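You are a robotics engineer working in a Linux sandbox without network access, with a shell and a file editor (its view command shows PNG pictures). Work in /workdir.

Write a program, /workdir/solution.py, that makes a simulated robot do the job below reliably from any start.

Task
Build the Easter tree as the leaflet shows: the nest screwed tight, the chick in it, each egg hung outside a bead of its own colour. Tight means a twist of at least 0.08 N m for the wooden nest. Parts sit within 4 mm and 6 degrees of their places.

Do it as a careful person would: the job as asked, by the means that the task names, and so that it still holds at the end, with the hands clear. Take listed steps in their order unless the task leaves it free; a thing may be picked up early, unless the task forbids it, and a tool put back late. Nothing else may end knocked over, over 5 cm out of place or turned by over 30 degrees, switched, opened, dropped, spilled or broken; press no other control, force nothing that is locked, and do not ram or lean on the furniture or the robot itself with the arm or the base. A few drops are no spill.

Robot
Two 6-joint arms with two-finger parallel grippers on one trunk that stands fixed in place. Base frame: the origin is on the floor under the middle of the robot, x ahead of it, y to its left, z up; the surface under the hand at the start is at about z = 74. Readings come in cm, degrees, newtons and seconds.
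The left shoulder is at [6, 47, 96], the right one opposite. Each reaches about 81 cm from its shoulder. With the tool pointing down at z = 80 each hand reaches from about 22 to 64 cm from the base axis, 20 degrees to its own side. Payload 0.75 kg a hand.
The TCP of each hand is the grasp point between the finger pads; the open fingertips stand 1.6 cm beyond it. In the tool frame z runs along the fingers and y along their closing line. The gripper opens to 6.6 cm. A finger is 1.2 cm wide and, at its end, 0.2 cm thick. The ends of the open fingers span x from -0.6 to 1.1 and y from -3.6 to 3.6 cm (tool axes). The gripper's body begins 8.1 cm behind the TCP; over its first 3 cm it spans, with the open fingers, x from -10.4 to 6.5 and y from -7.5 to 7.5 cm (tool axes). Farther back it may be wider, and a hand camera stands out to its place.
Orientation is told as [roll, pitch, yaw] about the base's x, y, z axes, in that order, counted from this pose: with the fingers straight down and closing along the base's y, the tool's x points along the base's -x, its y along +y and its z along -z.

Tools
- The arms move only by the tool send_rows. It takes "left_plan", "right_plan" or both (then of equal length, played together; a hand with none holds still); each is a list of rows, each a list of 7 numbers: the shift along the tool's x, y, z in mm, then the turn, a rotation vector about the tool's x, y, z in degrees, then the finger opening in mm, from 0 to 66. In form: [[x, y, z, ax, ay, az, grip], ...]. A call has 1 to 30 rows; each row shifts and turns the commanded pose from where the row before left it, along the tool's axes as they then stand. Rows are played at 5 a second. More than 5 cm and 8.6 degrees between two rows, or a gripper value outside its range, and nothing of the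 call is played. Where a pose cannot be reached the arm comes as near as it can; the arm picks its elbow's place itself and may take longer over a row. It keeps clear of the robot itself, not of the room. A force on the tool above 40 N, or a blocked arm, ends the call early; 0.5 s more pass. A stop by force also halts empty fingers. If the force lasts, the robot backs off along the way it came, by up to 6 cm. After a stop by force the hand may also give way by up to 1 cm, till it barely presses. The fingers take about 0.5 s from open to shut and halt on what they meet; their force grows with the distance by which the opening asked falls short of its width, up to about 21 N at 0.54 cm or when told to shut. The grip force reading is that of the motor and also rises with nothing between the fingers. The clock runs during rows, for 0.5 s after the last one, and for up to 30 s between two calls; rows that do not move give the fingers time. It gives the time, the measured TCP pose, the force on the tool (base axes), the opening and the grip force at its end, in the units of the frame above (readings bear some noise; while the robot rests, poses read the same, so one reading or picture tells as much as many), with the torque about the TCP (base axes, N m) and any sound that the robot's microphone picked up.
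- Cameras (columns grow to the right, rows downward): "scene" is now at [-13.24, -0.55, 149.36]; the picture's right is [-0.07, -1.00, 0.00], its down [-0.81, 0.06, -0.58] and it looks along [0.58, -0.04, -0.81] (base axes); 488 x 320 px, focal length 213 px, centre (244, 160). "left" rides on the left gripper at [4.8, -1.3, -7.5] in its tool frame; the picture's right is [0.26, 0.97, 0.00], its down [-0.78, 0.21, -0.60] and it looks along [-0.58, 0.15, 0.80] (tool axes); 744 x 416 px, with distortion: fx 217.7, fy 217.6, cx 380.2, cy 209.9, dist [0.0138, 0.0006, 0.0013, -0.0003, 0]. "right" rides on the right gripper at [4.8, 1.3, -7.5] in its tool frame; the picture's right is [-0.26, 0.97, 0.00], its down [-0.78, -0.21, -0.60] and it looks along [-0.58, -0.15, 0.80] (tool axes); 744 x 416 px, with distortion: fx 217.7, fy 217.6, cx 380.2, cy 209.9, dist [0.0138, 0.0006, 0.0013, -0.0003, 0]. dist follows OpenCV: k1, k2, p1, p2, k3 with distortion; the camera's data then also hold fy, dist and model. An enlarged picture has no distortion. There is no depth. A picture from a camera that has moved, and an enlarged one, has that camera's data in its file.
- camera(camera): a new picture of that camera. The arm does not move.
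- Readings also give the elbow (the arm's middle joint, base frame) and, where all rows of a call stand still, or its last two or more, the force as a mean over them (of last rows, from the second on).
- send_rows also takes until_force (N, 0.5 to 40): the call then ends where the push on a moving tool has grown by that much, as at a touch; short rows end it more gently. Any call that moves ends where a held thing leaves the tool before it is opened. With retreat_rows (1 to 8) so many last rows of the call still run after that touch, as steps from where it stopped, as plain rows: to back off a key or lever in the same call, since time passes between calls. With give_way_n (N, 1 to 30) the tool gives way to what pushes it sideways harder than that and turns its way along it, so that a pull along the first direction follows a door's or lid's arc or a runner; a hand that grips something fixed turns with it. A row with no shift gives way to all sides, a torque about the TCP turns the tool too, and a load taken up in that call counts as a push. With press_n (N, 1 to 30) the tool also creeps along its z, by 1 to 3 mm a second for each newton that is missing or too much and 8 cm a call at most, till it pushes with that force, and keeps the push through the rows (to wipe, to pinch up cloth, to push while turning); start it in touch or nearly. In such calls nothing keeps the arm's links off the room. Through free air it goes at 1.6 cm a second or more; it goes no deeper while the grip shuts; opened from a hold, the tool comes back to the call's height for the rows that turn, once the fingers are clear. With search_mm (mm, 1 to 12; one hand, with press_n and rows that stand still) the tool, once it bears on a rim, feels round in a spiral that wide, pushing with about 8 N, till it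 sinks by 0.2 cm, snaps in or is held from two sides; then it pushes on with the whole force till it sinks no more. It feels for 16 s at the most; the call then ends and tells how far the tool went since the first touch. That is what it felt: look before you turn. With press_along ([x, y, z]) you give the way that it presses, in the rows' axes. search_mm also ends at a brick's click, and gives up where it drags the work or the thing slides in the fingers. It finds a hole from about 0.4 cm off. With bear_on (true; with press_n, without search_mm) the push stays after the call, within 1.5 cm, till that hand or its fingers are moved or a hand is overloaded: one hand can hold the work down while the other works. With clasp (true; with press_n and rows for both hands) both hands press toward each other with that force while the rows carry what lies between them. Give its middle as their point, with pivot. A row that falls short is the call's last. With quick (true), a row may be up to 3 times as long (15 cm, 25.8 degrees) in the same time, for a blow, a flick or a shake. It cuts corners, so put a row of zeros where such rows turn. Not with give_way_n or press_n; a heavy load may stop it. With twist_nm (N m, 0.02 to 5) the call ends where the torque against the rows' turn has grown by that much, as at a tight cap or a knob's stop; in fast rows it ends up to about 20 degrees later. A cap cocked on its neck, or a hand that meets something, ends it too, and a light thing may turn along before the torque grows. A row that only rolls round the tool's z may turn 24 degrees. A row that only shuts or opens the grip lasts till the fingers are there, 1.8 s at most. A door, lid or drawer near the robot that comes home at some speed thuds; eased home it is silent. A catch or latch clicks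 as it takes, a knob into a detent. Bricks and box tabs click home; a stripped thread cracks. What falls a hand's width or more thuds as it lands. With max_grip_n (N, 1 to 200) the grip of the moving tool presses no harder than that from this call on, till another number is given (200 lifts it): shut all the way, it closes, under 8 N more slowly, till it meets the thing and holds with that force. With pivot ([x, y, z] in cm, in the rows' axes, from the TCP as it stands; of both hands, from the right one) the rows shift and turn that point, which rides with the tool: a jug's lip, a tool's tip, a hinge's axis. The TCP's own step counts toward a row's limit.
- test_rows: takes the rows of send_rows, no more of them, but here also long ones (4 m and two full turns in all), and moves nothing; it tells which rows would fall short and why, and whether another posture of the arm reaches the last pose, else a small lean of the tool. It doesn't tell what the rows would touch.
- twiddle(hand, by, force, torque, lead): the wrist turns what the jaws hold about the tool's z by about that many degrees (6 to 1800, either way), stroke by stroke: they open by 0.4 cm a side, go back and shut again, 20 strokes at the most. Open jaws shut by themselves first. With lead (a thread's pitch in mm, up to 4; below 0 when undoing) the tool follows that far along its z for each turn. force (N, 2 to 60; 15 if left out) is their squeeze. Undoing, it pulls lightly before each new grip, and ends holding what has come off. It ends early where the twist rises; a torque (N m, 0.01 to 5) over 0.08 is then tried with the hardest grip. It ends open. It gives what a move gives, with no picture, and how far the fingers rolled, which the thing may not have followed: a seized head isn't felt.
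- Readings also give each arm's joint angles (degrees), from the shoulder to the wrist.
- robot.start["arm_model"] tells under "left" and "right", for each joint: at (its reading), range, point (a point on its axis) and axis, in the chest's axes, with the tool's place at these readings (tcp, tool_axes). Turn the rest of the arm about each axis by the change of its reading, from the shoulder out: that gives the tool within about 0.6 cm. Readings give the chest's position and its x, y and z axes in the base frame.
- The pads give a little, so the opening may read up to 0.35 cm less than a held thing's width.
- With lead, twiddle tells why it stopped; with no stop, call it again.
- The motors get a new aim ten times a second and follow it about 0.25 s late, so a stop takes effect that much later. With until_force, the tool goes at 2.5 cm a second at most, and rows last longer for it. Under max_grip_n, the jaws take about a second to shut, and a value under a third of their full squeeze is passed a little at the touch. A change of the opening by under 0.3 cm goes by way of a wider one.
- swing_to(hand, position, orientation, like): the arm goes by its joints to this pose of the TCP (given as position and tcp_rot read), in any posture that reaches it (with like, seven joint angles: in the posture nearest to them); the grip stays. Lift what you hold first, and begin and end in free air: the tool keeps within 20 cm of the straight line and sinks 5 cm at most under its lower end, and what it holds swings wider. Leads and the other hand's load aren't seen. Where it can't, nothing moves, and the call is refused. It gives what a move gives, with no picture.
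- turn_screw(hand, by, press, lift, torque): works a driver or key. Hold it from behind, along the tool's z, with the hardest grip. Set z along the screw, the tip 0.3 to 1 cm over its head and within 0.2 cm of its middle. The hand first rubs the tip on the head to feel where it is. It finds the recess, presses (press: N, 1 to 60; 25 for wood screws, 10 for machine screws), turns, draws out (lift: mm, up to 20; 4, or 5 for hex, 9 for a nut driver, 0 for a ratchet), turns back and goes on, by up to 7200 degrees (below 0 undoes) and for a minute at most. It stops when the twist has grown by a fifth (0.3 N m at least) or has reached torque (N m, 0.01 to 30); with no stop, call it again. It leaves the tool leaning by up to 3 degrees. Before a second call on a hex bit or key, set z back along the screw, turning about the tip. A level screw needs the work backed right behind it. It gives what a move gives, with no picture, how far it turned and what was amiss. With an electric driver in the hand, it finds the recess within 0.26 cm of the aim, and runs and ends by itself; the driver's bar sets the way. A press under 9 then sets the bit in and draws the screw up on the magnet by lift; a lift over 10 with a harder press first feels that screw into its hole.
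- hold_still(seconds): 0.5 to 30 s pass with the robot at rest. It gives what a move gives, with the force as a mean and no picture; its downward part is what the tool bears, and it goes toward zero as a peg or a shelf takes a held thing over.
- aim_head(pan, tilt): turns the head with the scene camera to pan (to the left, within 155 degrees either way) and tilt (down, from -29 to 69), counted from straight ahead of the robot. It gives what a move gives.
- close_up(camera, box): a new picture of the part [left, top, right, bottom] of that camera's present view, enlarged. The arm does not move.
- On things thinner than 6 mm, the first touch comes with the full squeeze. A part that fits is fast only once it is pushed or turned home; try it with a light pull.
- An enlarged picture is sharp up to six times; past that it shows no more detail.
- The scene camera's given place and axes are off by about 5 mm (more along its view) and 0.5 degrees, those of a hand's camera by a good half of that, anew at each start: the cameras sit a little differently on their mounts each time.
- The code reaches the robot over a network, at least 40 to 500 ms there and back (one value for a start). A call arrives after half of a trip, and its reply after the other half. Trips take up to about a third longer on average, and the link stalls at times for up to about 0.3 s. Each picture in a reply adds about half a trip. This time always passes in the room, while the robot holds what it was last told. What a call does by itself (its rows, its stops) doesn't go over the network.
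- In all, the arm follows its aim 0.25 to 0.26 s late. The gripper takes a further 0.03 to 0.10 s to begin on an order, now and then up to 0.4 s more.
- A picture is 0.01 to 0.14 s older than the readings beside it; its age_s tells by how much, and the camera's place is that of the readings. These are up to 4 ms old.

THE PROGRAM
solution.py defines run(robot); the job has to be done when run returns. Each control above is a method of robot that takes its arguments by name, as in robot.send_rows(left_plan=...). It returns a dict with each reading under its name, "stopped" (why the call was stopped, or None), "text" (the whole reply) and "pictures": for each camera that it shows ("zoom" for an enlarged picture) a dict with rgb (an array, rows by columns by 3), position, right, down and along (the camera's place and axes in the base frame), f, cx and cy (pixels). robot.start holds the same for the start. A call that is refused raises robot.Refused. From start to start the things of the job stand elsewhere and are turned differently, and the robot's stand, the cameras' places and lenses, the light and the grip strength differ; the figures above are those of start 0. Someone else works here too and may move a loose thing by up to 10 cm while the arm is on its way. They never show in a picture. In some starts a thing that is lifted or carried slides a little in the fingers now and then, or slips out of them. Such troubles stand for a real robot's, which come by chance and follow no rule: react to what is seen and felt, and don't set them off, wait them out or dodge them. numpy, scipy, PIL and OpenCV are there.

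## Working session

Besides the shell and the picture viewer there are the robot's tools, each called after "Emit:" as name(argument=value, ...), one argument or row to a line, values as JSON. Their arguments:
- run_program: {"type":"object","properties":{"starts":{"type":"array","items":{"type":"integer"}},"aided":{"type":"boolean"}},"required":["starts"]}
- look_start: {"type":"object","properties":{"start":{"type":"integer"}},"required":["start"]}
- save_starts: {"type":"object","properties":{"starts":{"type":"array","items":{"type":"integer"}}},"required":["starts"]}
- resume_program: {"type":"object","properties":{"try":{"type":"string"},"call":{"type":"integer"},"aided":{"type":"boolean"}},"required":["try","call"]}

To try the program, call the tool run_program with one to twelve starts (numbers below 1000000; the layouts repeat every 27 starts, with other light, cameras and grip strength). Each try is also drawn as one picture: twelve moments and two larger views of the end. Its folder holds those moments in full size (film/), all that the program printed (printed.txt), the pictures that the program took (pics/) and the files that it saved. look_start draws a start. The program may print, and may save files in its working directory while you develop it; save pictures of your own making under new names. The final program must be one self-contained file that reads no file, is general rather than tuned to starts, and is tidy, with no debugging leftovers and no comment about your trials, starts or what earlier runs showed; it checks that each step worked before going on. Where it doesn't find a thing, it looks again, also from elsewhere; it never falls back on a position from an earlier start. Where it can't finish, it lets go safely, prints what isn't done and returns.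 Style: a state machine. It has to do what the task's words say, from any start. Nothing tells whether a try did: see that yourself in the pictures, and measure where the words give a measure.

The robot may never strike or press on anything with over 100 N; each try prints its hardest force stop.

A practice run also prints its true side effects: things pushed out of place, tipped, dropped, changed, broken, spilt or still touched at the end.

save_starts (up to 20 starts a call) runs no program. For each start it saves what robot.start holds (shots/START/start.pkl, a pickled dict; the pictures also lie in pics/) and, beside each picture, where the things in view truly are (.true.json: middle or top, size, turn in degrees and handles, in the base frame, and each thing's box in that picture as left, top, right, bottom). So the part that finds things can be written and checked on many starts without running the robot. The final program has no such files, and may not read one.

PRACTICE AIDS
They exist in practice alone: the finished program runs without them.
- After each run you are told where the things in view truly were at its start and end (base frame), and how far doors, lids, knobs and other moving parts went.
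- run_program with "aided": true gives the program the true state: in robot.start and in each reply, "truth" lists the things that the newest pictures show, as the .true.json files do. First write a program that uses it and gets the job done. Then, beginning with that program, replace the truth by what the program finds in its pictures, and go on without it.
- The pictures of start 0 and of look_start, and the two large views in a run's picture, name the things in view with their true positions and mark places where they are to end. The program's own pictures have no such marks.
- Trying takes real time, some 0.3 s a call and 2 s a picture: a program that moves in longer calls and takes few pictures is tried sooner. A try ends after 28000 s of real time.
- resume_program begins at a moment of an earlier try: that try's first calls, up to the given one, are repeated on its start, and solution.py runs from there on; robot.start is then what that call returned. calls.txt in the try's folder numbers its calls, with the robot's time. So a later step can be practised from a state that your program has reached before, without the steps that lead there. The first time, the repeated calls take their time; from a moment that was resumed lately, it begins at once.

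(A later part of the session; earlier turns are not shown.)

```bash
cd /workdir && cat src/15_parts.py
```

```text
# ---------------------------------------------------------------- the kit and the hand

TABLE, MAT_TOP = 74.0, 74.6
MAT_HALF = np.array([16.5, 39.0])
PEG, TRUNK_RADIUS, HUB = 1.4, 1.6, 1.2
RING_HEIGHT, ROD_HEIGHT = 5.07, 0.6
RACK_HOLES = [(x, -18 - 5.4 * k) for x in (3.5, 11.5) for k in range(4)]

MAT = Shape([Box((*-MAT_HALF, -0.001), (*MAT_HALF, 0))], step=1.0)
RACKS = Shape([Box((x - 1.9, -36.2, 0), (x + 1.9, -16, 1.3)) for x in (3.5, 11.5)],
              [cylinder(1.3, 0, 1.3, rims=(1,), at=hole) for hole in RACK_HOLES], step=0.7)
LEAFLET = Shape([Box((0, -21, 0), (0.001, 21, 29.7))], step=1.0)
BASE = Shape([Lathe([(7, 0), (7, 1.55), (6.5, 2.03)], rims=(0, 1, 2)), square(PEG, 2.03, 3.57)])


def trunk_shape(shoulder, top, *stud):
    return Shape([cylinder(TRUNK_RADIUS, 0.03, shoulder - 0.03), square(PEG, shoulder - 0.03, top - 0.04), *stud],
                 [square(1.5, 0.03, 1.8)], step=0.16)


def branch_shape(half):
    solids = [cylinder(TRUNK_RADIUS, 0.04, HUB - 0.04)]
    for way in (1, -1):
        knee, tip = (way * (half - 2.05), 0, ROD_HEIGHT), (way * (half - 0.35), 0, 1.85)
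        solids += [Rod((way * 1.5, 0, ROD_HEIGHT), knee, 0.3), Rod(knee, tip, 0.3), Ball(tip, 0.3),
                   Ball((way * (half - 3.22), 0, ROD_HEIGHT), 0.55)]
    return Shape(solids, [square(1.46, 0.04, HUB - 0.04)])


NEST = Shape([Lathe([(1.25, 0), (1.72, 0.65), (2.03, 1.25), (2.1, 1.8), (2.03, 2.38)])],
             [cylinder(1.6, 1.3, 2.38, rims=(1,))], step=0.2)
CHICK = Shape([Ball((0, 0, 1.1), (1.4, 1.4, 1.5)), Ball((0.17, 0, 3.28), 1.03),
               Ball((-0.11, 1.35, 1.55), (0.78, 0.25, 0.53)), Ball((-0.11, -1.35, 1.55), (0.78, 0.25, 0.53)),
               Ball((1.25, 0, 3.2), (0.4, 0.2, 0.2))], [square(6, -1, 0)], step=0.16)
EGG = Shape([Ball((0, 0, 2.03), (1.5, 1.5, 2.05), taper=0.09, bands=(1.25, 1.6, 2.26, 2.59)),
             Hoop(RING_HEIGHT, 1.04, 0.09)], step=0.16)

FINGER = [(-8.1, -2.3, 2.3, 0.5, 2.9), (-5.2, -3.0, 2.8, 0.6, 2.7),
          (-1.5, -1.28, 1.42, 0.31, 1.6), (1.61, -0.19, 0.835, 0.0, 0.06)]
HAND = Shape([Box((-3.4, -7.5, -10.8), (2.5, 7.5, -8.1)), Box((-11.2, -2.4, -14), (-6, 2.4, -9.3)),
              Box((-7, -1.5, -13.3), (-3, 1.5, -10.5)), cylinder(3.5, -21, -10.5),
              Rod((2, 0, -8.8), (4.6, 0, -8.2), 1.0), Rod((5.4, -1.45, -8), (5.4, 1.45, -8), 1.15)], step=0.4)
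SURROUNDINGS = Shape([Box((-20, -61, -1), (45, -60, 50)), Box((44, -61, -1), (45, 60, 50)),
                      Box((36, -60, -1), (45, -35, 16)), Box((-16, 56, -1), (14, 75, 2)),
                      Box((14, 56, -1), (30, 75, 28))], step=0.8)


@functools.lru_cache(64)
def fingers_shape(opening):
    half = opening / 2
    return Shape([Wedge([(z, x0, x1, half + y0, half + y1) for z, x0, x1, y0, y1 in FINGER]),
                  Wedge([(z, x0, x1, -half - y1, -half - y0) for z, x0, x1, y0, y1 in FINGER])], step=0.1)


class Grasp:
    """A way to hold a part: the tool's pose in the part's frame, the width held and a cost."""

    def __init__(self, point, width, azimuth, pitch, depth, cost=0.0, aside=0.28):
        approach = apply(turn(*pitch * level(azimuth)), -UP)
        self.tool = frame(point, approach, level(azimuth)) @ shift(-aside, 0, -depth)
        self.point, self.width, self.pitch, self.cost = np.array(point, float), width, pitch, cost
        self.opening = width + 1.2


class Kind:
    """A sort of part. Its heart is the middle of its body; it looks the same after a turn by
    its period; each rest is a tilt in which it can lie, with the heart's height. Each hold is
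    a point, the width there, azimuths, pitches, the place along the fingers and a cost."""

    def __init__(self, name, shape, colour, heart, period, rests, holds, rise=0.0):
        self.name, self.shape, self.colour, self.period, self.rise = name, shape, colour, period, rise
        self.heart, self.rests, self.holds = heart * UP, [(0, heart), *rests], holds

    def resting(self, rest, yaw):
        tilt, height = rest
        return shift(0, 0, height) @ turn(0, 0, yaw) @ turn(0, tilt, 0) @ shift(*-self.heart)

    def balls(self):
        return self.shape.cover(0.35)

    def grasps(self):
        grasps = [Grasp(point, width, azimuth, pitch, *rest) for point, width, azimuths, pitches, *rest
                  in self.holds for azimuth in azimuths for pitch in pitches]
        return [grasp for grasp in grasps
                if HAND.distance(apply(inv(grasp.tool), self.shape.skin[::3])).min() > 0.5 and
                fingers_shape(grasp.opening).distance(apply(inv(grasp.tool), self.shape.skin)).min() > 0.2]


ROUND, SQUARE = range(0, 360, 15), range(0, 360, 90)


def up_to(pitch):
    return range(-pitch, pitch + 1, 15)


class Trunk(Kind):
    def __init__(self, name, shoulder, top, *stud):
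        holds = [(min(shoulder - 1.2, 3.6) * UP, 3.2, ROUND, up_to(120), 0.8, 0.2)]
        if not stud:
            holds.append(((shoulder + 1.4) * UP, PEG, SQUARE, up_to(60), 0.9))
        super().__init__(name, trunk_shape(shoulder, top, *stud), "wood", shoulder / 2, 90, [(90, 1.6)], holds)
        self.rise, self.top = shoulder, self.shape.creases[:, 2].max()


class Branch(Kind):
    def __init__(self, name, half):
        across = [side + skew for side in (90, 270) for skew in up_to(30)]
        super().__init__(name, branch_shape(half), "green", HUB / 2, 180, [],
                         [(0.7 * UP, 3.2, across, [0], 1.1), (0.7 * UP, 3.2, across, [-15, 15], 1.25, 0.1),
                          (0.7 * UP, 3.2, across, [-30, 30], 1.35, 0.3)])
        self.rise, self.half = HUB, half


class Egg(Kind):
    def __init__(self, colour):
        super().__init__(colour + " egg", EGG, colour, 2.0, 180, [(94, 1.5)],
                         [(1.75 * UP, 3.0, ROUND, up_to(135), 0.85), (2.15 * UP, 3.0, ROUND, up_to(60), 1.15, 1.0)])


FOOT = Kind("base", BASE, "green", 1.0, 90, [], [(3.0 * UP, PEG, SQUARE, up_to(30), 1.15)], rise=2.0)
LONG_TRUNK, SHORT_TRUNK = Trunk("long trunk piece", 6.5, 9.3), Trunk("short trunk piece", 3.4, 6.2)
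STUDDED_TRUNK = Trunk("studded trunk piece", 3.4, 4.55, cylinder(0.28, 4.5, 5.4, rims=(1,)))
BRANCHES = {"pink": Branch("longest branch", 13.85), "blue": Branch("long branch", 11.85),
            "yellow": Branch("short branch", 9.45), "purple": Branch("shortest branch", 7.45)}
BOWL = Kind("nest", NEST, "wood", 1.2, 360, [(180, 1.2)],
            [(1.75 * UP, 4.2, ROUND, [0], 0.6, 0.0, 0.0), (1.75 * UP, 4.2, ROUND, up_to(60), 0.85, 0.1)], rise=1.3)
BIRD = Kind("chick", CHICK, "yellow", 2.0, 360, [(102, 1.2)],
            [((0.17, 0, 3.28), 2.06, ROUND, up_to(105), 0.9)])
EGGS = {colour: Egg(colour) for colour in BRANCHES}
```

```bash
cd /workdir && cat src/20_vision.py
```

```text
# ---------------------------------------------------------------- pictures and edge fitting

# log(red / green) and log(blue / green) under white light
COLOURS = {"mat": (-0.14, 0.16), "wood": (0.18, -0.31), "grey": (0.02, -0.06), "green": (-0.5, -0.58),
           "pink": (0.38, 0.05), "blue": (-0.31, 0.28), "yellow": (0.17, -0.85), "purple": (0.28, 0.46)}


class View:
    """A pinhole picture, the pose of its camera and the pixels that are not to be used."""

    def __init__(self, picture):
        self.rgb = np.asarray(picture["rgb"])
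        self.f = picture["f"]
        self.centre = np.array([picture["cx"], picture["cy"]]) - 0.5
        self.size = np.array(self.rgb.shape[1::-1])
        self.pose = frame(picture["position"], picture["along"], picture["down"])
        self.hidden = np.zeros(self.rgb.shape[:2], bool)
        self.smooth = cv2.GaussianBlur(self.rgb.astype(np.float32), (0, 0), 0.8)
        self.tone = np.log(self.smooth + 40)
        self._responses = {}

    def pixels(self, points):
        """Pixels of points that are given in the camera's frame."""
        return self.f * points[..., :2] / np.maximum(points[..., 2:], 1e-3) + self.centre

    def project(self, points):
        return self.pixels(apply(inv(self.pose), points))

    def scale(self, point):
        """Pixels to the cm at a point."""
        return self.f / max(apply(inv(self.pose), point)[2], 4)

    def rays(self, pixels):
        flat = (np.asarray(pixels, float) - self.centre) / self.f
        return unit(flat @ self.pose[:3, :2].T + self.pose[:3, 2])

    def on_plane(self, pixels, z):
        rays = self.rays(pixels)
        return self.pose[:3, 3] + rays * (z - self.pose[2, 3]) / rays[..., 2:]

    def lookup(self, image, pixels):
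        at = np.clip(np.round(pixels), 0, self.size - 1).astype(int)
        return image[at[..., 1], at[..., 0]]

    def shows(self, pixels, border=3):
        inside = np.all((pixels >= border) & (pixels < self.size - 1 - border), -1)
        return inside & ~self.lookup(self.hidden, pixels)

    def labels(self):
        """The nearest of the known colours for each pixel, once the camera's cast is taken out."""
        logs = np.log(self.smooth + 6)
        chroma = logs[..., ::2] - logs[..., 1:2]
        known = cKDTree(list(COLOURS.values()))
        sample, cast = chroma[::6, ::6].reshape(-1, 2), np.zeros(2)
        for _ in range(3):
            nearest = known.query(sample - cast)[1]
            if np.mean(nearest < 2) > 0.1:
                cast = np.median((sample - known.data[nearest])[nearest < 2], 0)
        return np.argmin([np.hypot(chroma[..., 0] - a, chroma[..., 1] - b)
                          for a, b in (known.data + cast).astype(np.float32)], 0).astype(np.uint8)

    def coloured(self, name):
        glare = name == "wood" and self.smooth[..., 0] > 205
        return (self.labels == list(COLOURS).index(name)) | glare

    def silhouette(self, things, border=0):
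        """The pixels that some things cover."""
        mask = np.zeros(self.hidden.shape, np.uint8)
        for thing in things:
            T = inv(self.pose) @ thing.pose
            for outline in thing.shape.hulls(inv(T)[:3, 3]):
                points = apply(T, outline)
                if points[:, 2].max() > 1:
                    pixels = np.clip(self.pixels(points[points[:, 2] > 0.3]), -2e4, 2e4)
                    cv2.fillConvexPoly(mask, cv2.convexHull(np.round(pixels).astype(np.int32)), 1)
        return cv2.dilate(mask, np.ones((2 * border + 1,) * 2)) > 0

    def behind(self, things, border=2):
        """The same view without what some things cover."""
        view = copy.copy(self)
        view.hidden, view._responses = self.hidden | self.silhouette(things, border), {}
        return view

    def trace(self, shape, T):
        """The edges of a shape at T in the camera's frame, their pixels and their normals in the picture."""
        edges = shape.edges(inv(T)[:3, 3])
        pixels = self.pixels(apply(T, edges[:, :3]))
        along = unit(self.pixels(apply(T, edges[:, :3] + 0.01 * edges[:, 3:])) - pixels)
        keep = self.shows(pixels)
        return edges[keep], pixels[keep], along[keep] @ [[0, -1], [1, 0]]

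    def find_edges(self, pixels, normals, lighter, reach):
        """For each pixel: how far along its normal the likeliest edge lies, and how clear it is."""
        steps = np.arange(-np.ceil(reach) - 4, np.ceil(reach) + 5, dtype=np.float32)
        line = pixels[:, None].astype(np.float32) + steps[:, None] * normals[:, None].astype(np.float32)
        aside = 1.3 * (normals @ [[0, 1], [-1, 0]])[:, None].astype(np.float32)
        left, middle, right = (cv2.remap(self.tone, line + k * aside, None, cv2.INTER_LINEAR,
                                         borderMode=cv2.BORDER_REPLICATE) for k in (-1, 0, 1))
        mean = (left + middle + right) / 3
        across = norm(mean[:, 2:] - mean[:, :-2]) / 2
        along = norm(right - left)[:, 4:-4] / 2.6
        before, peak, after = across[:, 2:-4], across[:, 3:-3], across[:, 4:-2]
        sharp = np.maximum(peak - np.minimum(across[:, :-6], across[:, 6:]), 0)
        clear = sharp ** 2 / (sharp ** 2 + 0.022 ** 2)
        clear *= (peak >= before) & (peak > after) & (along < 0.5 * peak + 0.005)
        clear *= ~lighter[:, None] | ((mean[:, 5:-3] - mean[:, 3:-5]).sum(2) > 0)
        merit = clear * peak ** 0.25 * np.exp(-1.2 * (steps[4:-4] / reach) ** 2)
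        best = np.arange(len(pixels)), merit.argmax(1)
        bend = np.minimum(before[best] - 2 * peak[best] + after[best], -1e-6)
        fine = np.clip((before[best] - after[best]) / (2 * bend), -0.5, 0.5)
        return steps[4:-4][best[1]] + fine, clear[best]

    def contours(self):
        """How clear an edge there is at each pixel, and twice its direction."""
        gx, gy = (cv2.Sobel(self.tone, cv2.CV_32F, k, 1 - k, scale=0.125) for k in (1, 0))
        xx, xy, yy = (cv2.GaussianBlur((a * b).sum(2), (0, 0), 0.8) for a, b in ((gx, gx), (gx, gy), (gy, gy)))
        strength = np.sqrt(np.hypot(xx - yy, 2 * xy))
        strength = np.maximum(strength - 0.8 * cv2.GaussianBlur(np.minimum(strength, 0.03), (0, 0), 4), 0)
        return strength ** 2 / (strength ** 2 + 0.025 ** 2), np.arctan2(2 * xy, xx - yy)

    def clutter(self, thing):
        """The length of the edges that run through a thing and are not its own."""
        own = np.zeros(self.hidden.shape, np.uint8)
        pixels = np.round(self.trace(thing.shape, inv(self.pose) @ thing.pose)[1]).astype(int)
        own[pixels[:, 1], pixels[:, 0]] = 1
        scale = self.f / norm(thing.pose[:3, 3] - self.pose[:3, 3])
        plain = self.silhouette([thing]) & ~self.hidden & (cv2.dilate(own, np.ones((int(scale / 5) + 5,) * 2)) == 0)
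        return np.sum(self.contours[0][plain] > 0.5) / 3 / scale

    def responses(self, cell):
        """For eight directions, how clear an edge there is in or beside each cell of pixels."""
        if cell not in self._responses:
            clear, direction = self.contours
            maps = []
            for k in range(8):
                agree = np.clip(2 * np.cos(direction - k * np.pi / 4) - 0.85, 0, 1) * ~self.hidden
                wide = cv2.dilate((clear * agree).astype(np.float32), np.ones((cell | 1,) * 2))
                wide = cv2.GaussianBlur(wide[::cell, ::cell], (0, 0), 0.55)
                maps.append(wide - 0.5 * cv2.GaussianBlur(wide, (0, 0), 5))
            self._responses[cell] = np.array(maps)
        return self._responses[cell]

    def agreement(self, pixels, normals, cell):
        """How well edges (along the last axis but one) agree with the picture, about 0 to 1."""
        maps = self.responses(cell)
        bins = np.round(np.arctan2(normals[..., 1], normals[..., 0]) * 8 / np.pi).astype(int) % 8
        at = np.round(pixels / cell).astype(int)
        near = np.clip(at, 0, np.array(maps.shape[:0:-1]) - 1)
        return (maps[bins, near[..., 1], near[..., 0]] * np.all(at == near, -1)).mean(-1)

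    def slide(self, shape, T, shifts, cell):
        """The agreement of a shape at the pose T (base frame) for each of some shifts."""
        T = inv(self.pose) @ T
        edges, _, normals = self.trace(shape, T)
        if len(edges) < 12:
            return np.zeros(len(shifts))
        some = slice(None, None, len(edges) // 100 + 1)
        moved = self.pixels(apply(T, edges[some, :3]) + (shifts @ self.pose[:3, :3])[:, None])
        return self.agreement(moved, normals[some], cell)


def narrowing(pixels):
    """Search widths from so many pixels down to two."""
    pixels = max(pixels, 4)
    return np.maximum(pixels * 0.65 ** np.arange(np.log(pixels) / 0.43), 2)


class Fit:
    """Finds the numbers x that lay shapes onto the edges in pictures.

    scene(x) lists (view, shape, pose of the shape in the camera's frame); spread is how far
    each number is expected to lie from zero; reaches are the search widths in pixels.
    """

    NOISE = 2.5

    def __init__(self, scene, spread, reaches=(10, 6, 4, 2.5, 2), start=None):
        spread = np.asarray(spread, float)
        prior = np.diag(spread ** -2)
        self.x = np.zeros(len(spread)) if start is None else np.array(start, float)
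        self.doubt, self.support, self.shares, self.count = spread, 0.0, [], 0
        self.information = 0 * prior
        for reach in reaches:
            matches = [self._match(*item, reach) for item in scene(self.x)]
            clear = np.concatenate([m[3] for m in matches])
            self.shares = [0.0] * len(matches)
            if len(clear) < 6:
                self.support = 0.0
                return

            def misses(x):
                return np.concatenate([np.sum((view.pixels(apply(T, points)) - found) * normals, 1)
                                       for (view, _, T), (points, found, normals, _)
                                       in zip(scene(x), matches)])

            miss = misses(self.x)
            slopes = np.stack([(misses(self.x + 1e-3 * e) - miss) / 1e-3
                               for e in np.eye(len(spread))], 1)
            step = np.zeros(len(spread))
            for scale in (0.7, 0.5, 0.35, 0.35):
                weight = clear / (1 + ((miss + slopes @ step) / (scale * reach + 0.4)) ** 2) ** 2
                weighted = slopes.T * weight / max(self.NOISE, reach) ** 2
                self.information = weighted @ slopes
                step = -np.linalg.solve(self.information + prior, weighted @ miss + prior @ self.x)
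            self.x = self.x + step
            hits = clear * np.exp(-0.5 * ((miss + slopes @ step) / 1.2) ** 2)
            ends = np.cumsum([len(m[3]) for m in matches])
            self.shares = [part.sum() / max(len(part), 10) for part in np.split(hits, ends[:-1])]
            self.support, self.count = hits.mean(), len(hits)
        self.doubt = np.sqrt(np.diag(np.linalg.inv(self.information + prior)))

    @classmethod
    def best(cls, scene, spread, reaches, enough=0.7):
        """A fit from zero or, where that has not enough support, the best from some likely starts."""
        fits = [cls(scene, spread, reaches)]
        for seed in range(3):
            if fits[-1].support < enough and fits[0].count:
                start = cls._likely_start(scene, np.asarray(spread), int(np.clip(reaches[0] / 2, 3, 7)), seed)
                fits.append(cls(scene, spread, reaches[1:], start))
        return max(fits, key=lambda fit: (fit.support - 0.2) * fit.count)

    @staticmethod
    def _likely_start(scene, spread, cell, seed):
        """Of many random x, bred for a few rounds, the one whose edges agree best with the pictures."""
        scenes = [scene(x) for x in np.vstack([0 * spread, np.diag(0.01 * spread)])]
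        traces = []
        for k, (view, shape, T) in enumerate(scenes[0]):
            edges, pixels, normals = (values[::5] for values in view.trace(shape, T))
            if len(edges):
                slopes = [100 * (view.pixels(apply(moved[k][2], edges[:, :3])) - pixels) for moved in scenes[1:]]
                traces.append((view, pixels, normals, np.array(slopes)))
        random = np.random.default_rng(seed)
        trials = np.zeros((1, len(spread)))
        for scatter, kept in ((1.2, 30), (0.3, 10), (0.12, 1)):
            trials = np.repeat(trials, 1500 // len(trials), 0)
            trials += random.normal(0, scatter, trials.shape)
            score = sum(len(pixels) * view.agreement(pixels + np.tensordot(trials, slopes, 1), normals, cell)
                        for view, pixels, normals, slopes in traces) - 0.05 * norm(trials) ** 2
            trials = trials[np.argsort(-score)[:kept]]
        return trials[0] * spread

    @staticmethod
    def _match(view, shape, T, reach):
        edges, pixels, normals = view.trace(shape, T)
        if not len(edges):
            return edges[:, :3], pixels, normals, np.zeros(0)
        away, clear = view.find_edges(pixels, normals, norm(edges[:, 3:]) > 1.5, reach)
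        return edges[:, :3], pixels + away[:, None] * normals, normals, clear


def close_up(robot, camera, whole, points=None, border=1.0):
    """The part of a camera's whole view that holds some points and a border round them."""
    low, high = np.zeros(2), whole.size
    if points is not None:
        pixels = np.clip(whole.project(points), 0, whole.size)
        scale = whole.f / max(apply(inv(whole.pose), points)[:, 2].mean(), 4)
        margin, sharp = border * scale, scale / 45
        share = np.clip(((np.ptp(pixels, axis=0) + 2 * margin) / whole.size).max(), max(1 / 6, sharp), 1)
        middle = (pixels.min(0) + pixels.max(0)) / 2
        low = np.clip(middle - share * whole.size / 2, 0, (1 - share) * whole.size)
        high = low + share * whole.size
    reply = robot.close_up(camera=camera, box=[int(round(x)) for x in (*low, *high)])
    view = View(reply["pictures"]["zoom"])
    view.pose = whole.pose
    return view


def panorama(robot, whole, points, f=1000.0):
    """The part of the scene camera's whole view that holds some points, stitched from close-ups."""
    zoom = min(f / whole.f, 6)
    pixels = whole.project(points)
    tile = np.ceil(whole.size / zoom).astype(int)
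    low = np.clip(pixels.min(0), 0, whole.size - tile).astype(int)
    high = np.clip(pixels.max(0), low + tile, whole.size).astype(int)
    size = tuple(int(n) for n in (high - low) * zoom)
    centre = (whole.centre + 0.5 - low) * zoom - 0.5

    def laid(view, image):
        scale = zoom * whole.f / view.f
        return cv2.warpAffine(image.astype(np.float32), np.c_[scale * np.eye(2), centre - scale * view.centre],
                              size, flags=cv2.INTER_CUBIC)

    rough = laid(whole, whole.rgb)
    total, weights = 1e-4 * rough, 1e-4
    counts = np.ceil((high - low - 6) / (tile - 6)).astype(int)
    for corner in itertools.product(*(np.linspace(*span).astype(int) for span in zip(low, high - tile, counts))):
        reply = robot.close_up(camera="scene", box=[int(x) for x in (*corner, *(corner + tile))])
        view = View(reply["pictures"]["zoom"])
        across, down = (np.clip(np.minimum(np.arange(n), np.arange(n)[::-1]) - 2, 0, 20) for n in view.size)
        weight = np.maximum(laid(view, np.outer(down, across)), 0)[..., None]
        image = laid(view, view.rgb)
        exposure = (weight * rough).sum((0, 1)) / (weight * image).sum((0, 1))
        total, weights = total + weight * image * exposure, weights + weight
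    return View({"rgb": np.clip(total / weights + 0.5, 0, 255).astype(np.uint8), "f": zoom * whole.f,
                 "cx": centre[0] + 0.5, "cy": centre[1] + 0.5, "position": whole.pose[:3, 3],
                 "along": whole.pose[:3, 2], "down": whole.pose[:3, 1]})
```

```bash
cd /workdir && cat src/30_arm.py src/40_desk.py
```

```text
# ---------------------------------------------------------------- one arm


class Setback(Exception):
    """A step did not work; the job goes on from a new look."""


def spin(axis, angles):
    """Rotation matrices about the y or z axis."""
    c, s = np.cos(np.radians(angles)), np.sin(np.radians(angles))
    i, j, k = (2, 0, 1) if axis == "y" else (0, 1, 2)
    R = np.zeros(np.shape(angles) + (3, 3))
    R[..., i, i], R[..., j, j], R[..., i, j], R[..., j, i], R[..., k, k] = c, c, -s, s, 1
    return R


class Arm:
    """Kinematics, calibration and motion of an arm with soft joints."""

    UPPER, FORE, TOOL, CRANK = 30.585, 30.0, 20.0, 11.227
    LIMITS = np.array([[-80, 110], [-60, 66], [34, 160], [-125, 125], [16, 120], [-168, 168]])
    SAG = np.array([0, 0.6, 0.41, 0.73, 0.48, 0])
    STICK = np.array([0.08, 0.09, 0.1, 0.09, 0.19, 0.2])
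    STICK_PER_LOAD = np.array([0, 0.36, 0.3, 0.17, 0.12, 0])
    PLAY = np.array([0.17, 0.17, 0.2, 0.3, 0.3, 0.3])

    def __init__(self, robot, side):
        self.robot, self.side = robot, side
        self.sign = 1 if side == "right" else -1
        start = robot.start
        self.shoulder = np.round(np.add(start["chest position"], start["arm_model"][side]["point"][1]), 1)
        self.errors, self.slack = np.zeros(14), np.eye(4)
        self.error_spread = np.diag(np.array([0.6] * 3 + [0.3] * 3 + [2.0] * 6 + [0.3] * 2) ** 2)
        self.read(start)
        self.eye = View(start["pictures"][side])
        self.mount = inv(self.chain(self.q)[1]) @ self.eye.pose
        self.opening = min(self.width, 6.6)
        self.aim = self.q - self.SAG * self.load(self.q)
        self.rest = np.array([-12, -24, 108, 0, 96, 0.0])

    def read(self, reply):
        T = shift(*reply[self.side + "_position"])
        angles = reply[self.side + "_tcp_rot"]
        T[:3, :3] = Rotation.from_euler("xyz", angles, degrees=True).as_matrix() * [-1, 1, -1]
        self.q = self.solve(T)
        self.width = reply[self.side + "_grip_width"]
        self.force = np.array(reply[self.side + "_contact_force"])

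    # kinematics

    def chain(self, q):
        """Elbow and tool pose of the ideal arm."""
        q = np.moveaxis(np.asarray(q, float), -1, 0)
        waist = spin("z", self.sign * q[0])
        elbow = self.shoulder + self.UPPER * (waist @ spin("y", q[1] + self.CRANK))[..., 2]
        fore = waist @ spin("y", q[1] + q[2])
        R = fore @ spin("z", self.sign * q[3]) @ spin("y", q[4]) @ spin("z", self.sign * q[5])
        T = np.zeros(R.shape[:-2] + (4, 4))
        T[..., :3, :3], T[..., 3, 3] = R, 1
        T[..., :3, 3] = elbow + self.FORE * fore[..., 2] + self.TOOL * R[..., 2]
        return elbow, T

    def solve(self, T):
        """Joint angles of the ideal arm; stretched straight where the pose is too far."""
        x, y, z = np.moveaxis(T[..., :3, 3] - self.TOOL * T[..., :3, 2] - self.shoulder, -1, 0)
        a, b = self.UPPER, self.FORE
        bend = np.arccos(np.clip((x * x + y * y + z * z - a * a - b * b) / (2 * a * b), -1, 1))
        upper = np.arctan2(np.hypot(x, y), z) - np.arctan2(b * np.sin(bend), a + b * np.cos(bend))
        waist, upper, bend = np.degrees([np.arctan2(y, x), upper, bend])
        W = np.swapaxes(spin("z", waist) @ spin("y", upper + bend), -1, -2) @ T[..., :3, :3]
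        roll, pitch, twist = np.degrees([np.arctan2(W[..., 1, 2], W[..., 0, 2]),
                                         np.arccos(np.clip(W[..., 2, 2], -1, 1)),
                                         np.arctan2(W[..., 2, 1], -W[..., 2, 0])])
        return np.stack([self.sign * waist, upper - self.CRANK, bend + self.CRANK,
                         self.sign * roll, pitch, self.sign * twist], -1)

    def corrections(self, errors):
        stand = shift(*self.shoulder) @ motion(errors[:6]) @ shift(*-self.shoulder)
        return self.slack @ stand, errors[6:12], turn(*errors[12:], 0)

    def tool_at(self, q, errors=None):
        stand, zero, flange = self.corrections(self.errors if errors is None else errors)
        return stand @ self.chain(q + zero)[1] @ flange

    def joints_for(self, T):
        stand, zero, flange = self.corrections(self.errors)
        return self.solve(inv(stand) @ T @ inv(flange)) - zero

    def room(self, q):
        """How far the joints are from the limits that keep the arm handy."""
        return np.minimum(q - self.LIMITS[:, 0], self.LIMITS[:, 1] - q).min(-1)

    @property
    def tool(self):
        return self.tool_at(self.q)

    def calibrate(self, seen, information):
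        """Learns from a picture that shows where the tool truly is."""
        self.slack = np.eye(4)
        slopes = np.stack([offset(self.tool, self.tool_at(self.q, self.errors + 0.01 * e)) / 0.01
                           for e in np.eye(len(self.errors))], 1)
        noise = np.linalg.inv(information + 1e-4 * np.eye(6)) + np.diag(self.PLAY ** 2)
        spread = self.error_spread
        gain = spread @ slopes.T @ np.linalg.inv(slopes @ spread @ slopes.T + noise)
        self.errors = self.errors + gain @ offset(self.tool, seen)
        self.error_spread = spread - gain @ slopes @ spread
        self.pin(seen)

    def pin(self, seen):
        """Takes the tool to be where it was seen, for the moves nearby."""
        self.slack = seen @ inv(self.tool) @ self.slack

    # motion

    def load(self, q):
        """The weight that each joint bears, in its own measure."""
        heights = self.chain(np.vstack([q, q + 0.01 * np.eye(6)]))[1][:, 2, 2]
        hand = (heights[0] - heights[1:]) / np.radians(0.01)
        upper, fore = np.sin(np.radians([q[1] + self.CRANK, q[1] + q[2]]))
        return np.array([0, 1.4 * upper + fore + 0.2 * hand[1], fore + 0.2 * hand[2], hand[3], hand[4], 0])

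    def stick(self, load):
        return self.STICK + self.STICK_PER_LOAD * np.abs(load)

    def send(self, rows, touching=False, **options):
        """Plays rows and keeps track of the commanded pose, which no reading tells."""
        for first in range(0, len(rows), 30):
            plan = [[float(x) for x in (*row, 10 * self.opening)] for row in rows[first:first + 30]]
            reply = self.robot.send_rows(**{self.side + "_plan": plan}, **options)
            self.read(reply)
            if reply["stopped"]:
                self.aim = self.q - self.SAG * self.load(self.q)
                if not touching:
                    raise Setback(f"the {self.side} arm was stopped: {reply['stopped']}")
                return reply
        if not touching:
            load = self.load(self.q)
            rest, band = self.q - self.SAG * load, self.stick(load)
            self.aim = np.clip(self.aim, rest - band, rest + band)
        return reply

    def follow(self, path, pace, wait=0, **options):
        """Goes through joint angles at so many cm a row, aiming off for sag and friction."""
        corners = np.vstack([self.q, path])
        dense = np.vstack([corners[:1]] + [np.linspace(a, b, int(np.abs(b - a).max()) + 2)[1:]
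                                           for a, b in zip(corners, corners[1:])])
        poses = self.chain(dense)[1]
        turns = Rotation.from_matrix(poses[1:, :3, :3] @ np.swapaxes(poses[:-1, :3, :3], 1, 2)).magnitude()
        effort = np.max([norm(np.diff(poses[:, :3, 3], axis=0)) / pace,
                         np.degrees(turns) / min(7.0, 5 * pace), np.abs(np.diff(dense, axis=0)).max(1) / 10], 0)
        progress = np.r_[0, np.cumsum(effort + 1e-9)]
        count = int(progress[-1] + 1.9)
        strides = np.r_[0.5, np.ones(count - 2), 0.4] if count > 1 else np.ones(1)
        stations = np.cumsum(strides) / strides.sum() * progress[-1]
        last = self.q
        lag = self.aim + self.SAG * self.load(last) - last
        rows = []
        for q in np.stack([np.interp(stations, progress, column) for column in dense.T], 1):
            load = self.load(q)
            band = self.stick(load)
            lag = np.clip(np.clip(lag, -band, band) + 10 * band * (q - last), -band, band)
            aim = q - self.SAG * load + lag
            for part in self.in_rows(self.aim, aim):
                rows.append(np.r_[10 * part[:3, 3], rotvec(part)])
            last, self.aim = q, aim
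        return self.send(rows + [np.zeros(6)] * wait, **options)

    def in_rows(self, a, b):
        step = inv(self.chain(a)[1]) @ self.chain(b)[1]
        if norm(step[:3, 3]) < 4.9 and norm(rotvec(step)) < 8.5:
            return [step]
        return self.in_rows(a, (a + b) / 2) + self.in_rows((a + b) / 2, b)

    def line(self, *poses):
        """Joint angles along straight lines through tool poses."""
        stations = []
        for a, b in zip(poses, poses[1:]):
            way = offset(a, b)
            count = int(max(norm(way[:3]), norm(way[3:]) / 4)) + 1
            stations += [nudged(a, way * (k + 1) / count) for k in range(count)]
        return self.joints_for(np.array(stations))

    def glide(self, *poses, pace=1.5, **options):
        path = self.line(self.tool, *poses)
        if self.room(path).min() < min(-6, self.room(self.q) - 1):
            raise Setback(f"the {self.side} arm does not reach")
        return self.follow(path, pace, **options)

    def settle(self, T, point=(0, 0, 1), within=0.08):
        """Glides to a pose and corrects till a point of the tool frame is in place."""
        for _ in range(4):
            self.glide(T, wait=1)
            if norm(apply(self.tool, point) - apply(T, point)) < within and norm(offset(self.tool, T)[3:]) < 0.7:
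                break

    def relax(self):
        """Takes the command back to where the tool is, so that it pushes on nothing."""
        aim = self.q - self.SAG * self.load(self.q)
        rows = [np.r_[10 * part[:3, 3], rotvec(part)] for part in self.in_rows(self.aim, aim)]
        self.aim = aim
        self.send(rows, touching=True)

    def grip(self, opening, force=200, **options):
        self.opening = float(np.clip(opening, 0, 6.6))
        return self.send([np.zeros(6)], touching=True, max_grip_n=force, **options)

    # pictures

    def camera(self):
        self.eye.pose = self.tool @ self.mount
        return self.eye

    def body(self):
        elbow, tool = self.chain(self.q)[0], self.tool
        forearm = Shape([Rod(elbow, apply(tool, -self.TOOL * UP), 5)], step=2)
        return [Thing(fingers_shape(self.width), tool), Thing(HAND, tool), Thing(forearm, np.eye(4))]

    def picture(self, points=None, border=1.0):
        """A picture of the hand's camera, enlarged on some points, without the fingers."""
        view = close_up(self.robot, self.side, self.camera(), points, border)
        return view.behind(self.body()[:1], int(view.f / 150) + 2)

    def calibrate_camera(self):
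        """Finds how the camera sits on its mount from where it sees the fingertips."""
        shots = []
        for opening in (6.6, 2.0, 4.2):
            self.grip(opening)
            self.send([np.zeros(6)])
            tips = apply(self.tool, grid([0], (-4.5, 4.5), (-1, 2)))
            shots.append((close_up(self.robot, self.side, self.camera(), tips), fingers_shape(self.width)))
        fit = Fit.best(lambda x: [(*shot, inv(nudged(self.mount, x))) for shot in shots],
                       [0.25, 0.25, 0.35, 0.35, 0.35, 0.35], narrowing(20))
        if fit.support < 0.45:
            raise Setback(f"the {self.side} camera does not show the fingers")
        self.mount = nudged(self.mount, fit.x)


# ---------------------------------------------------------------- the desk and what lies on it


class Part(Thing):
    """One piece of the kit; its pose is None while it is not known."""

    def __init__(self, kind, pose=None):
        super().__init__(kind.shape, pose)
        self.kind, self.support, self.merit = kind, 0.0, 0.0

    @property
    def heart(self):
        return apply(self.pose, self.kind.heart)


class Desk:
    """The mat, the racks and the leaflet, as found in a picture of the scene camera."""

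    def __init__(self, view):
        mask = cv2.morphologyEx(view.coloured("mat").astype(np.uint8), cv2.MORPH_OPEN, np.ones((7, 7)))
        outlines = [view.on_plane(outline[:, 0], MAT_TOP)[:, :2].astype(np.float32)
                    for outline in cv2.findContours(mask, cv2.RETR_EXTERNAL, cv2.CHAIN_APPROX_SIMPLE)[0]]
        boxes = [cv2.minAreaRect(outline) for outline in outlines if cv2.contourArea(outline) > 1000]
        if not boxes:
            raise Setback("the mat is not in view")
        middle, _, yaw = min(boxes, key=lambda box: norm(np.sort(box[1]) - 2 * MAT_HALF))
        guess = shift(*middle, MAT_TOP) @ turn(0, 0, wrap(yaw, 90))

        def poses(x):
            return view.pose @ motion(x[:6]), nudged(guess, np.r_[x[6:8], 0, 0, 0, x[8]])

        def scene(x):
            camera, mat = poses(x)
            return [(view, shape, inv(camera) @ mat) for shape in (MAT, RACKS)]

        fit = Fit(scene, [0.4, 0.4, 0.7, 0.4, 0.4, 0.4, 5, 5, 5], (14, 10, 6, 4, 2.5, 2))
        if fit.support < 0.45:
            raise Setback("the mat does not show clearly")
        self.camera_error = motion(fit.x[:6])
        view.pose, self.pose = poses(fit.x)
        self.mat, self.racks = Thing(MAT, self.pose), Thing(RACKS, self.pose)
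        self.leaflet = Thing(LEAFLET, self.find_leaflet(view))

    def find_leaflet(self, view):
        shifts = grid(np.arange(-3, 4, 0.3), np.arange(-8, 8, 0.3), [0])
        poses = [self.pose @ shift(21.5, 0, TABLE - MAT_TOP) @ turn(0, 0, yaw) @ turn(0, 26, 0)
                 for yaw in np.arange(-15, 15, 0.7)]
        scores = np.array([view.slide(LEAFLET, T, shifts, 3) for T in poses])
        which, where = np.unravel_index(scores.argmax(), scores.shape)
        return shift(*shifts[where]) @ poses[which]

    def beyond_mat(self, points):
        """How far points lie outside the mat's edge (below zero: inside)."""
        return (np.abs(apply(inv(self.pose), points)[..., :2]) - MAT_HALF).max(-1)

    def beside_racks(self, points):
        flat = apply(inv(self.pose), points) * [1, 1, 0] + 0.65 * UP
        return np.min([rack.distance(flat) for rack in RACKS.solids], 0)

    def ground(self, points, overhang=0.7):
        return np.where(self.beyond_mat(points) < overhang, MAT_TOP, TABLE)

    def in_work_area(self, points, eye):
        """Which points lie round the mat and are not hidden from the eye by the leaflet."""
        x, y, _ = apply(inv(self.pose), points).T
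        far, near = apply(inv(self.leaflet.pose), points), apply(inv(self.leaflet.pose), eye)
        crossing = near + (far - near) * near[0] / (near[0] - far[:, :1] + 1e-9)
        return (-30 < x) & (x < 36) & (np.abs(y) < 59) & ~((far[:, 0] > 0) & (np.abs(crossing[:, 1]) < 21))

    def refine(self, views, part, reach=0.5, thorough=True, give=0.03):
        """Fits a resting part to pictures, starting from its pose and, if thorough, from turns of it."""
        kind = part.kind
        skin = apply(part.pose, kind.shape.skin)
        beyond = self.beyond_mat(skin)
        uneven = beyond.min() < 1.3 and beyond.max() > -0.5 or self.beside_racks(skin).min() < 0.2
        lying = 30 < tilt_of(part.pose) < 150
        lean = 10 if uneven else 6 if lying else 0.5
        spread = [1, 1, 0.3 if uneven else give, lean, lean, 15 if lying else 0.01, 25]
        reaches = narrowing(max(reach * view.scale(part.heart) for view in views))

        def attempt(guess):
            def pose(x):
                return nudged(guess, x[:6]) @ turn(0, 0, x[6]) @ shift(*-kind.heart)

            def scene(x):
                T, slack = pose(x), np.r_[0, 0, x[7:]].reshape(-1, 2)
                return [(view, kind.shape, shift(*aside, 0) @ inv(view.pose) @ T) for view, aside in zip(views, slack)]

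            fit = Fit(scene, spread + [0.1] * (2 * len(views) - 2), reaches)
            merit = (fit.support - 0.3) * fit.count * kind.shape.step
            if merit >= part.merit:
                part.pose, part.support, part.merit = pose(fit.x), fit.shares[0], merit

        part.merit = -np.inf
        attempt(part.pose @ shift(*kind.heart))
        if thorough and not isinstance(kind, Branch) and part.support > 0.2:
            first = part.pose @ shift(*kind.heart)
            for way in level(np.arange(0, 360 if uneven and not lying else 0, 90)):
                attempt(nudged(first, np.r_[0, 0, 0, 18 * way]))
            for roll in range(0, 180 if lying and isinstance(kind, Egg) else 0, 30):
                attempt(first @ turn(180, 0, 0) @ turn(0, 0, roll))
            first = part.pose @ shift(*kind.heart)
            for roll in range(30, 0 if kind is BOWL else kind.period, 30):
                attempt(first @ turn(0, 0, roll))
            attempt(part.pose @ shift(*kind.heart))
        return part

    def guesses(self, view, kind, count, where):
        """The likeliest resting poses of a kind of part in the free pixels of a picture."""
        mask = view.coloured(kind.colour) & ~view.hidden
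        eye = view.pose[:3, 3]
        spots = apply(self.pose, grid(np.arange(-30, 36, 0.35), np.arange(-59, 59, 0.35), [0]))
        spots = spots[where(spots)]
        spots[:, 2] = self.ground(spots)
        scale = view.f / norm(view.on_plane(view.size / 2, MAT_TOP) - eye)
        cell = max(2, int(round(0.28 * scale)))
        likely = cv2.blur(mask.astype(np.float32), (int(2.4 * scale),) * 2) > 0.45
        if kind.colour == "wood":
            busy = [cv2.blur(np.maximum(one, 0), (13, 13)) for one in view.responses(cell)]
            busy = cv2.dilate(np.sort(busy, 0)[:5].sum(0), np.ones((int(5 * kind.heart[2] - 4),) * 2))
            likely &= cv2.resize(busy, tuple(view.size)) > 0.04
        found = []
        for rest in kind.rests:
            hearts = spots + rest[1] * UP
            pixels = view.project(hearts)
            chosen = spots[view.shows(pixels) & view.lookup(likely, pixels) & self.in_work_area(hearts, eye)]
            if not len(chosen):
                continue
            groups = cKDTree(thinned(chosen[::7], 0.12 * norm(eye - chosen[0]))).query(chosen)[1]
            step = 2.5 if isinstance(kind, Branch) else 360 if kind in (BOWL, FOOT) else 12 if rest[0] else 30
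            for near in (chosen[groups == group] for group in np.unique(groups)):
                for yaw in np.arange(0, 360 if rest[0] else kind.period, step):
                    T, middle = kind.resting(rest, yaw), near.mean(0)
                    score = view.slide(kind.shape, shift(*middle) @ T, near - middle, cell)
                    top = np.argsort(-score)[:30]
                    inside = view.project(apply(T, kind.shape.core) + near[top, None])
                    score = (score[top] + (0.1 if rest[0] else 0.14)) * view.lookup(mask, inside).mean(1)
                    found += [(score[k], shift(*near[top[k]]) @ T) for k in np.argsort(-score)[:6]]
        parts = []
        for _, T in sorted(found, key=lambda item: -item[0]):
            part = Part(kind, T)
            if len(parts) < count and all(norm(part.heart - other.heart) > 1.5 or
                                          angle_between(T[:3, 2], other.pose[:3, 2]) > 40 for other in parts):
                parts.append(part)
        return parts

    def find(self, views, missing, known, where=lambda spots: spots[:, 0] > 0):
        """Gives poses to as many of the missing parts as the first picture shows."""
        for colour in dict.fromkeys(part.kind.colour for part in missing):
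            wanted = [part for part in missing if part.kind.colour == colour]
            mask = views[0].coloured(colour)
            free = [view.behind(known + [self.leaflet]) for view in views]
            blank = free[0].behind([self.racks] if colour == "wood" else [])
            options = [self.refine(free, guess) for kind in dict.fromkeys(part.kind for part in wanted)
                       for guess in self.guesses(blank, kind, 4 + 3 * len(wanted), where)]
            for option in options:
                option.merit += 1.5 * (tilt_of(option.pose) < 30)
                if isinstance(option.kind, Trunk):
                    option.merit -= 0.5 * blank.clutter(option)
            taken = views[0].silhouette(known)
            for option in sorted(options, key=lambda option: -option.merit):
                part = next((part for part in wanted if part.kind is option.kind and part.pose is None), None)
                cover = views[0].silhouette([option])
                if part and option.merit > 2 and mask[cover].mean() > 0.33 and taken[cover].mean() < 0.5:
                    part.pose, part.support, part.merit = option.pose, option.support, option.merit
                    taken |= cover
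                    known = known + [part]
```

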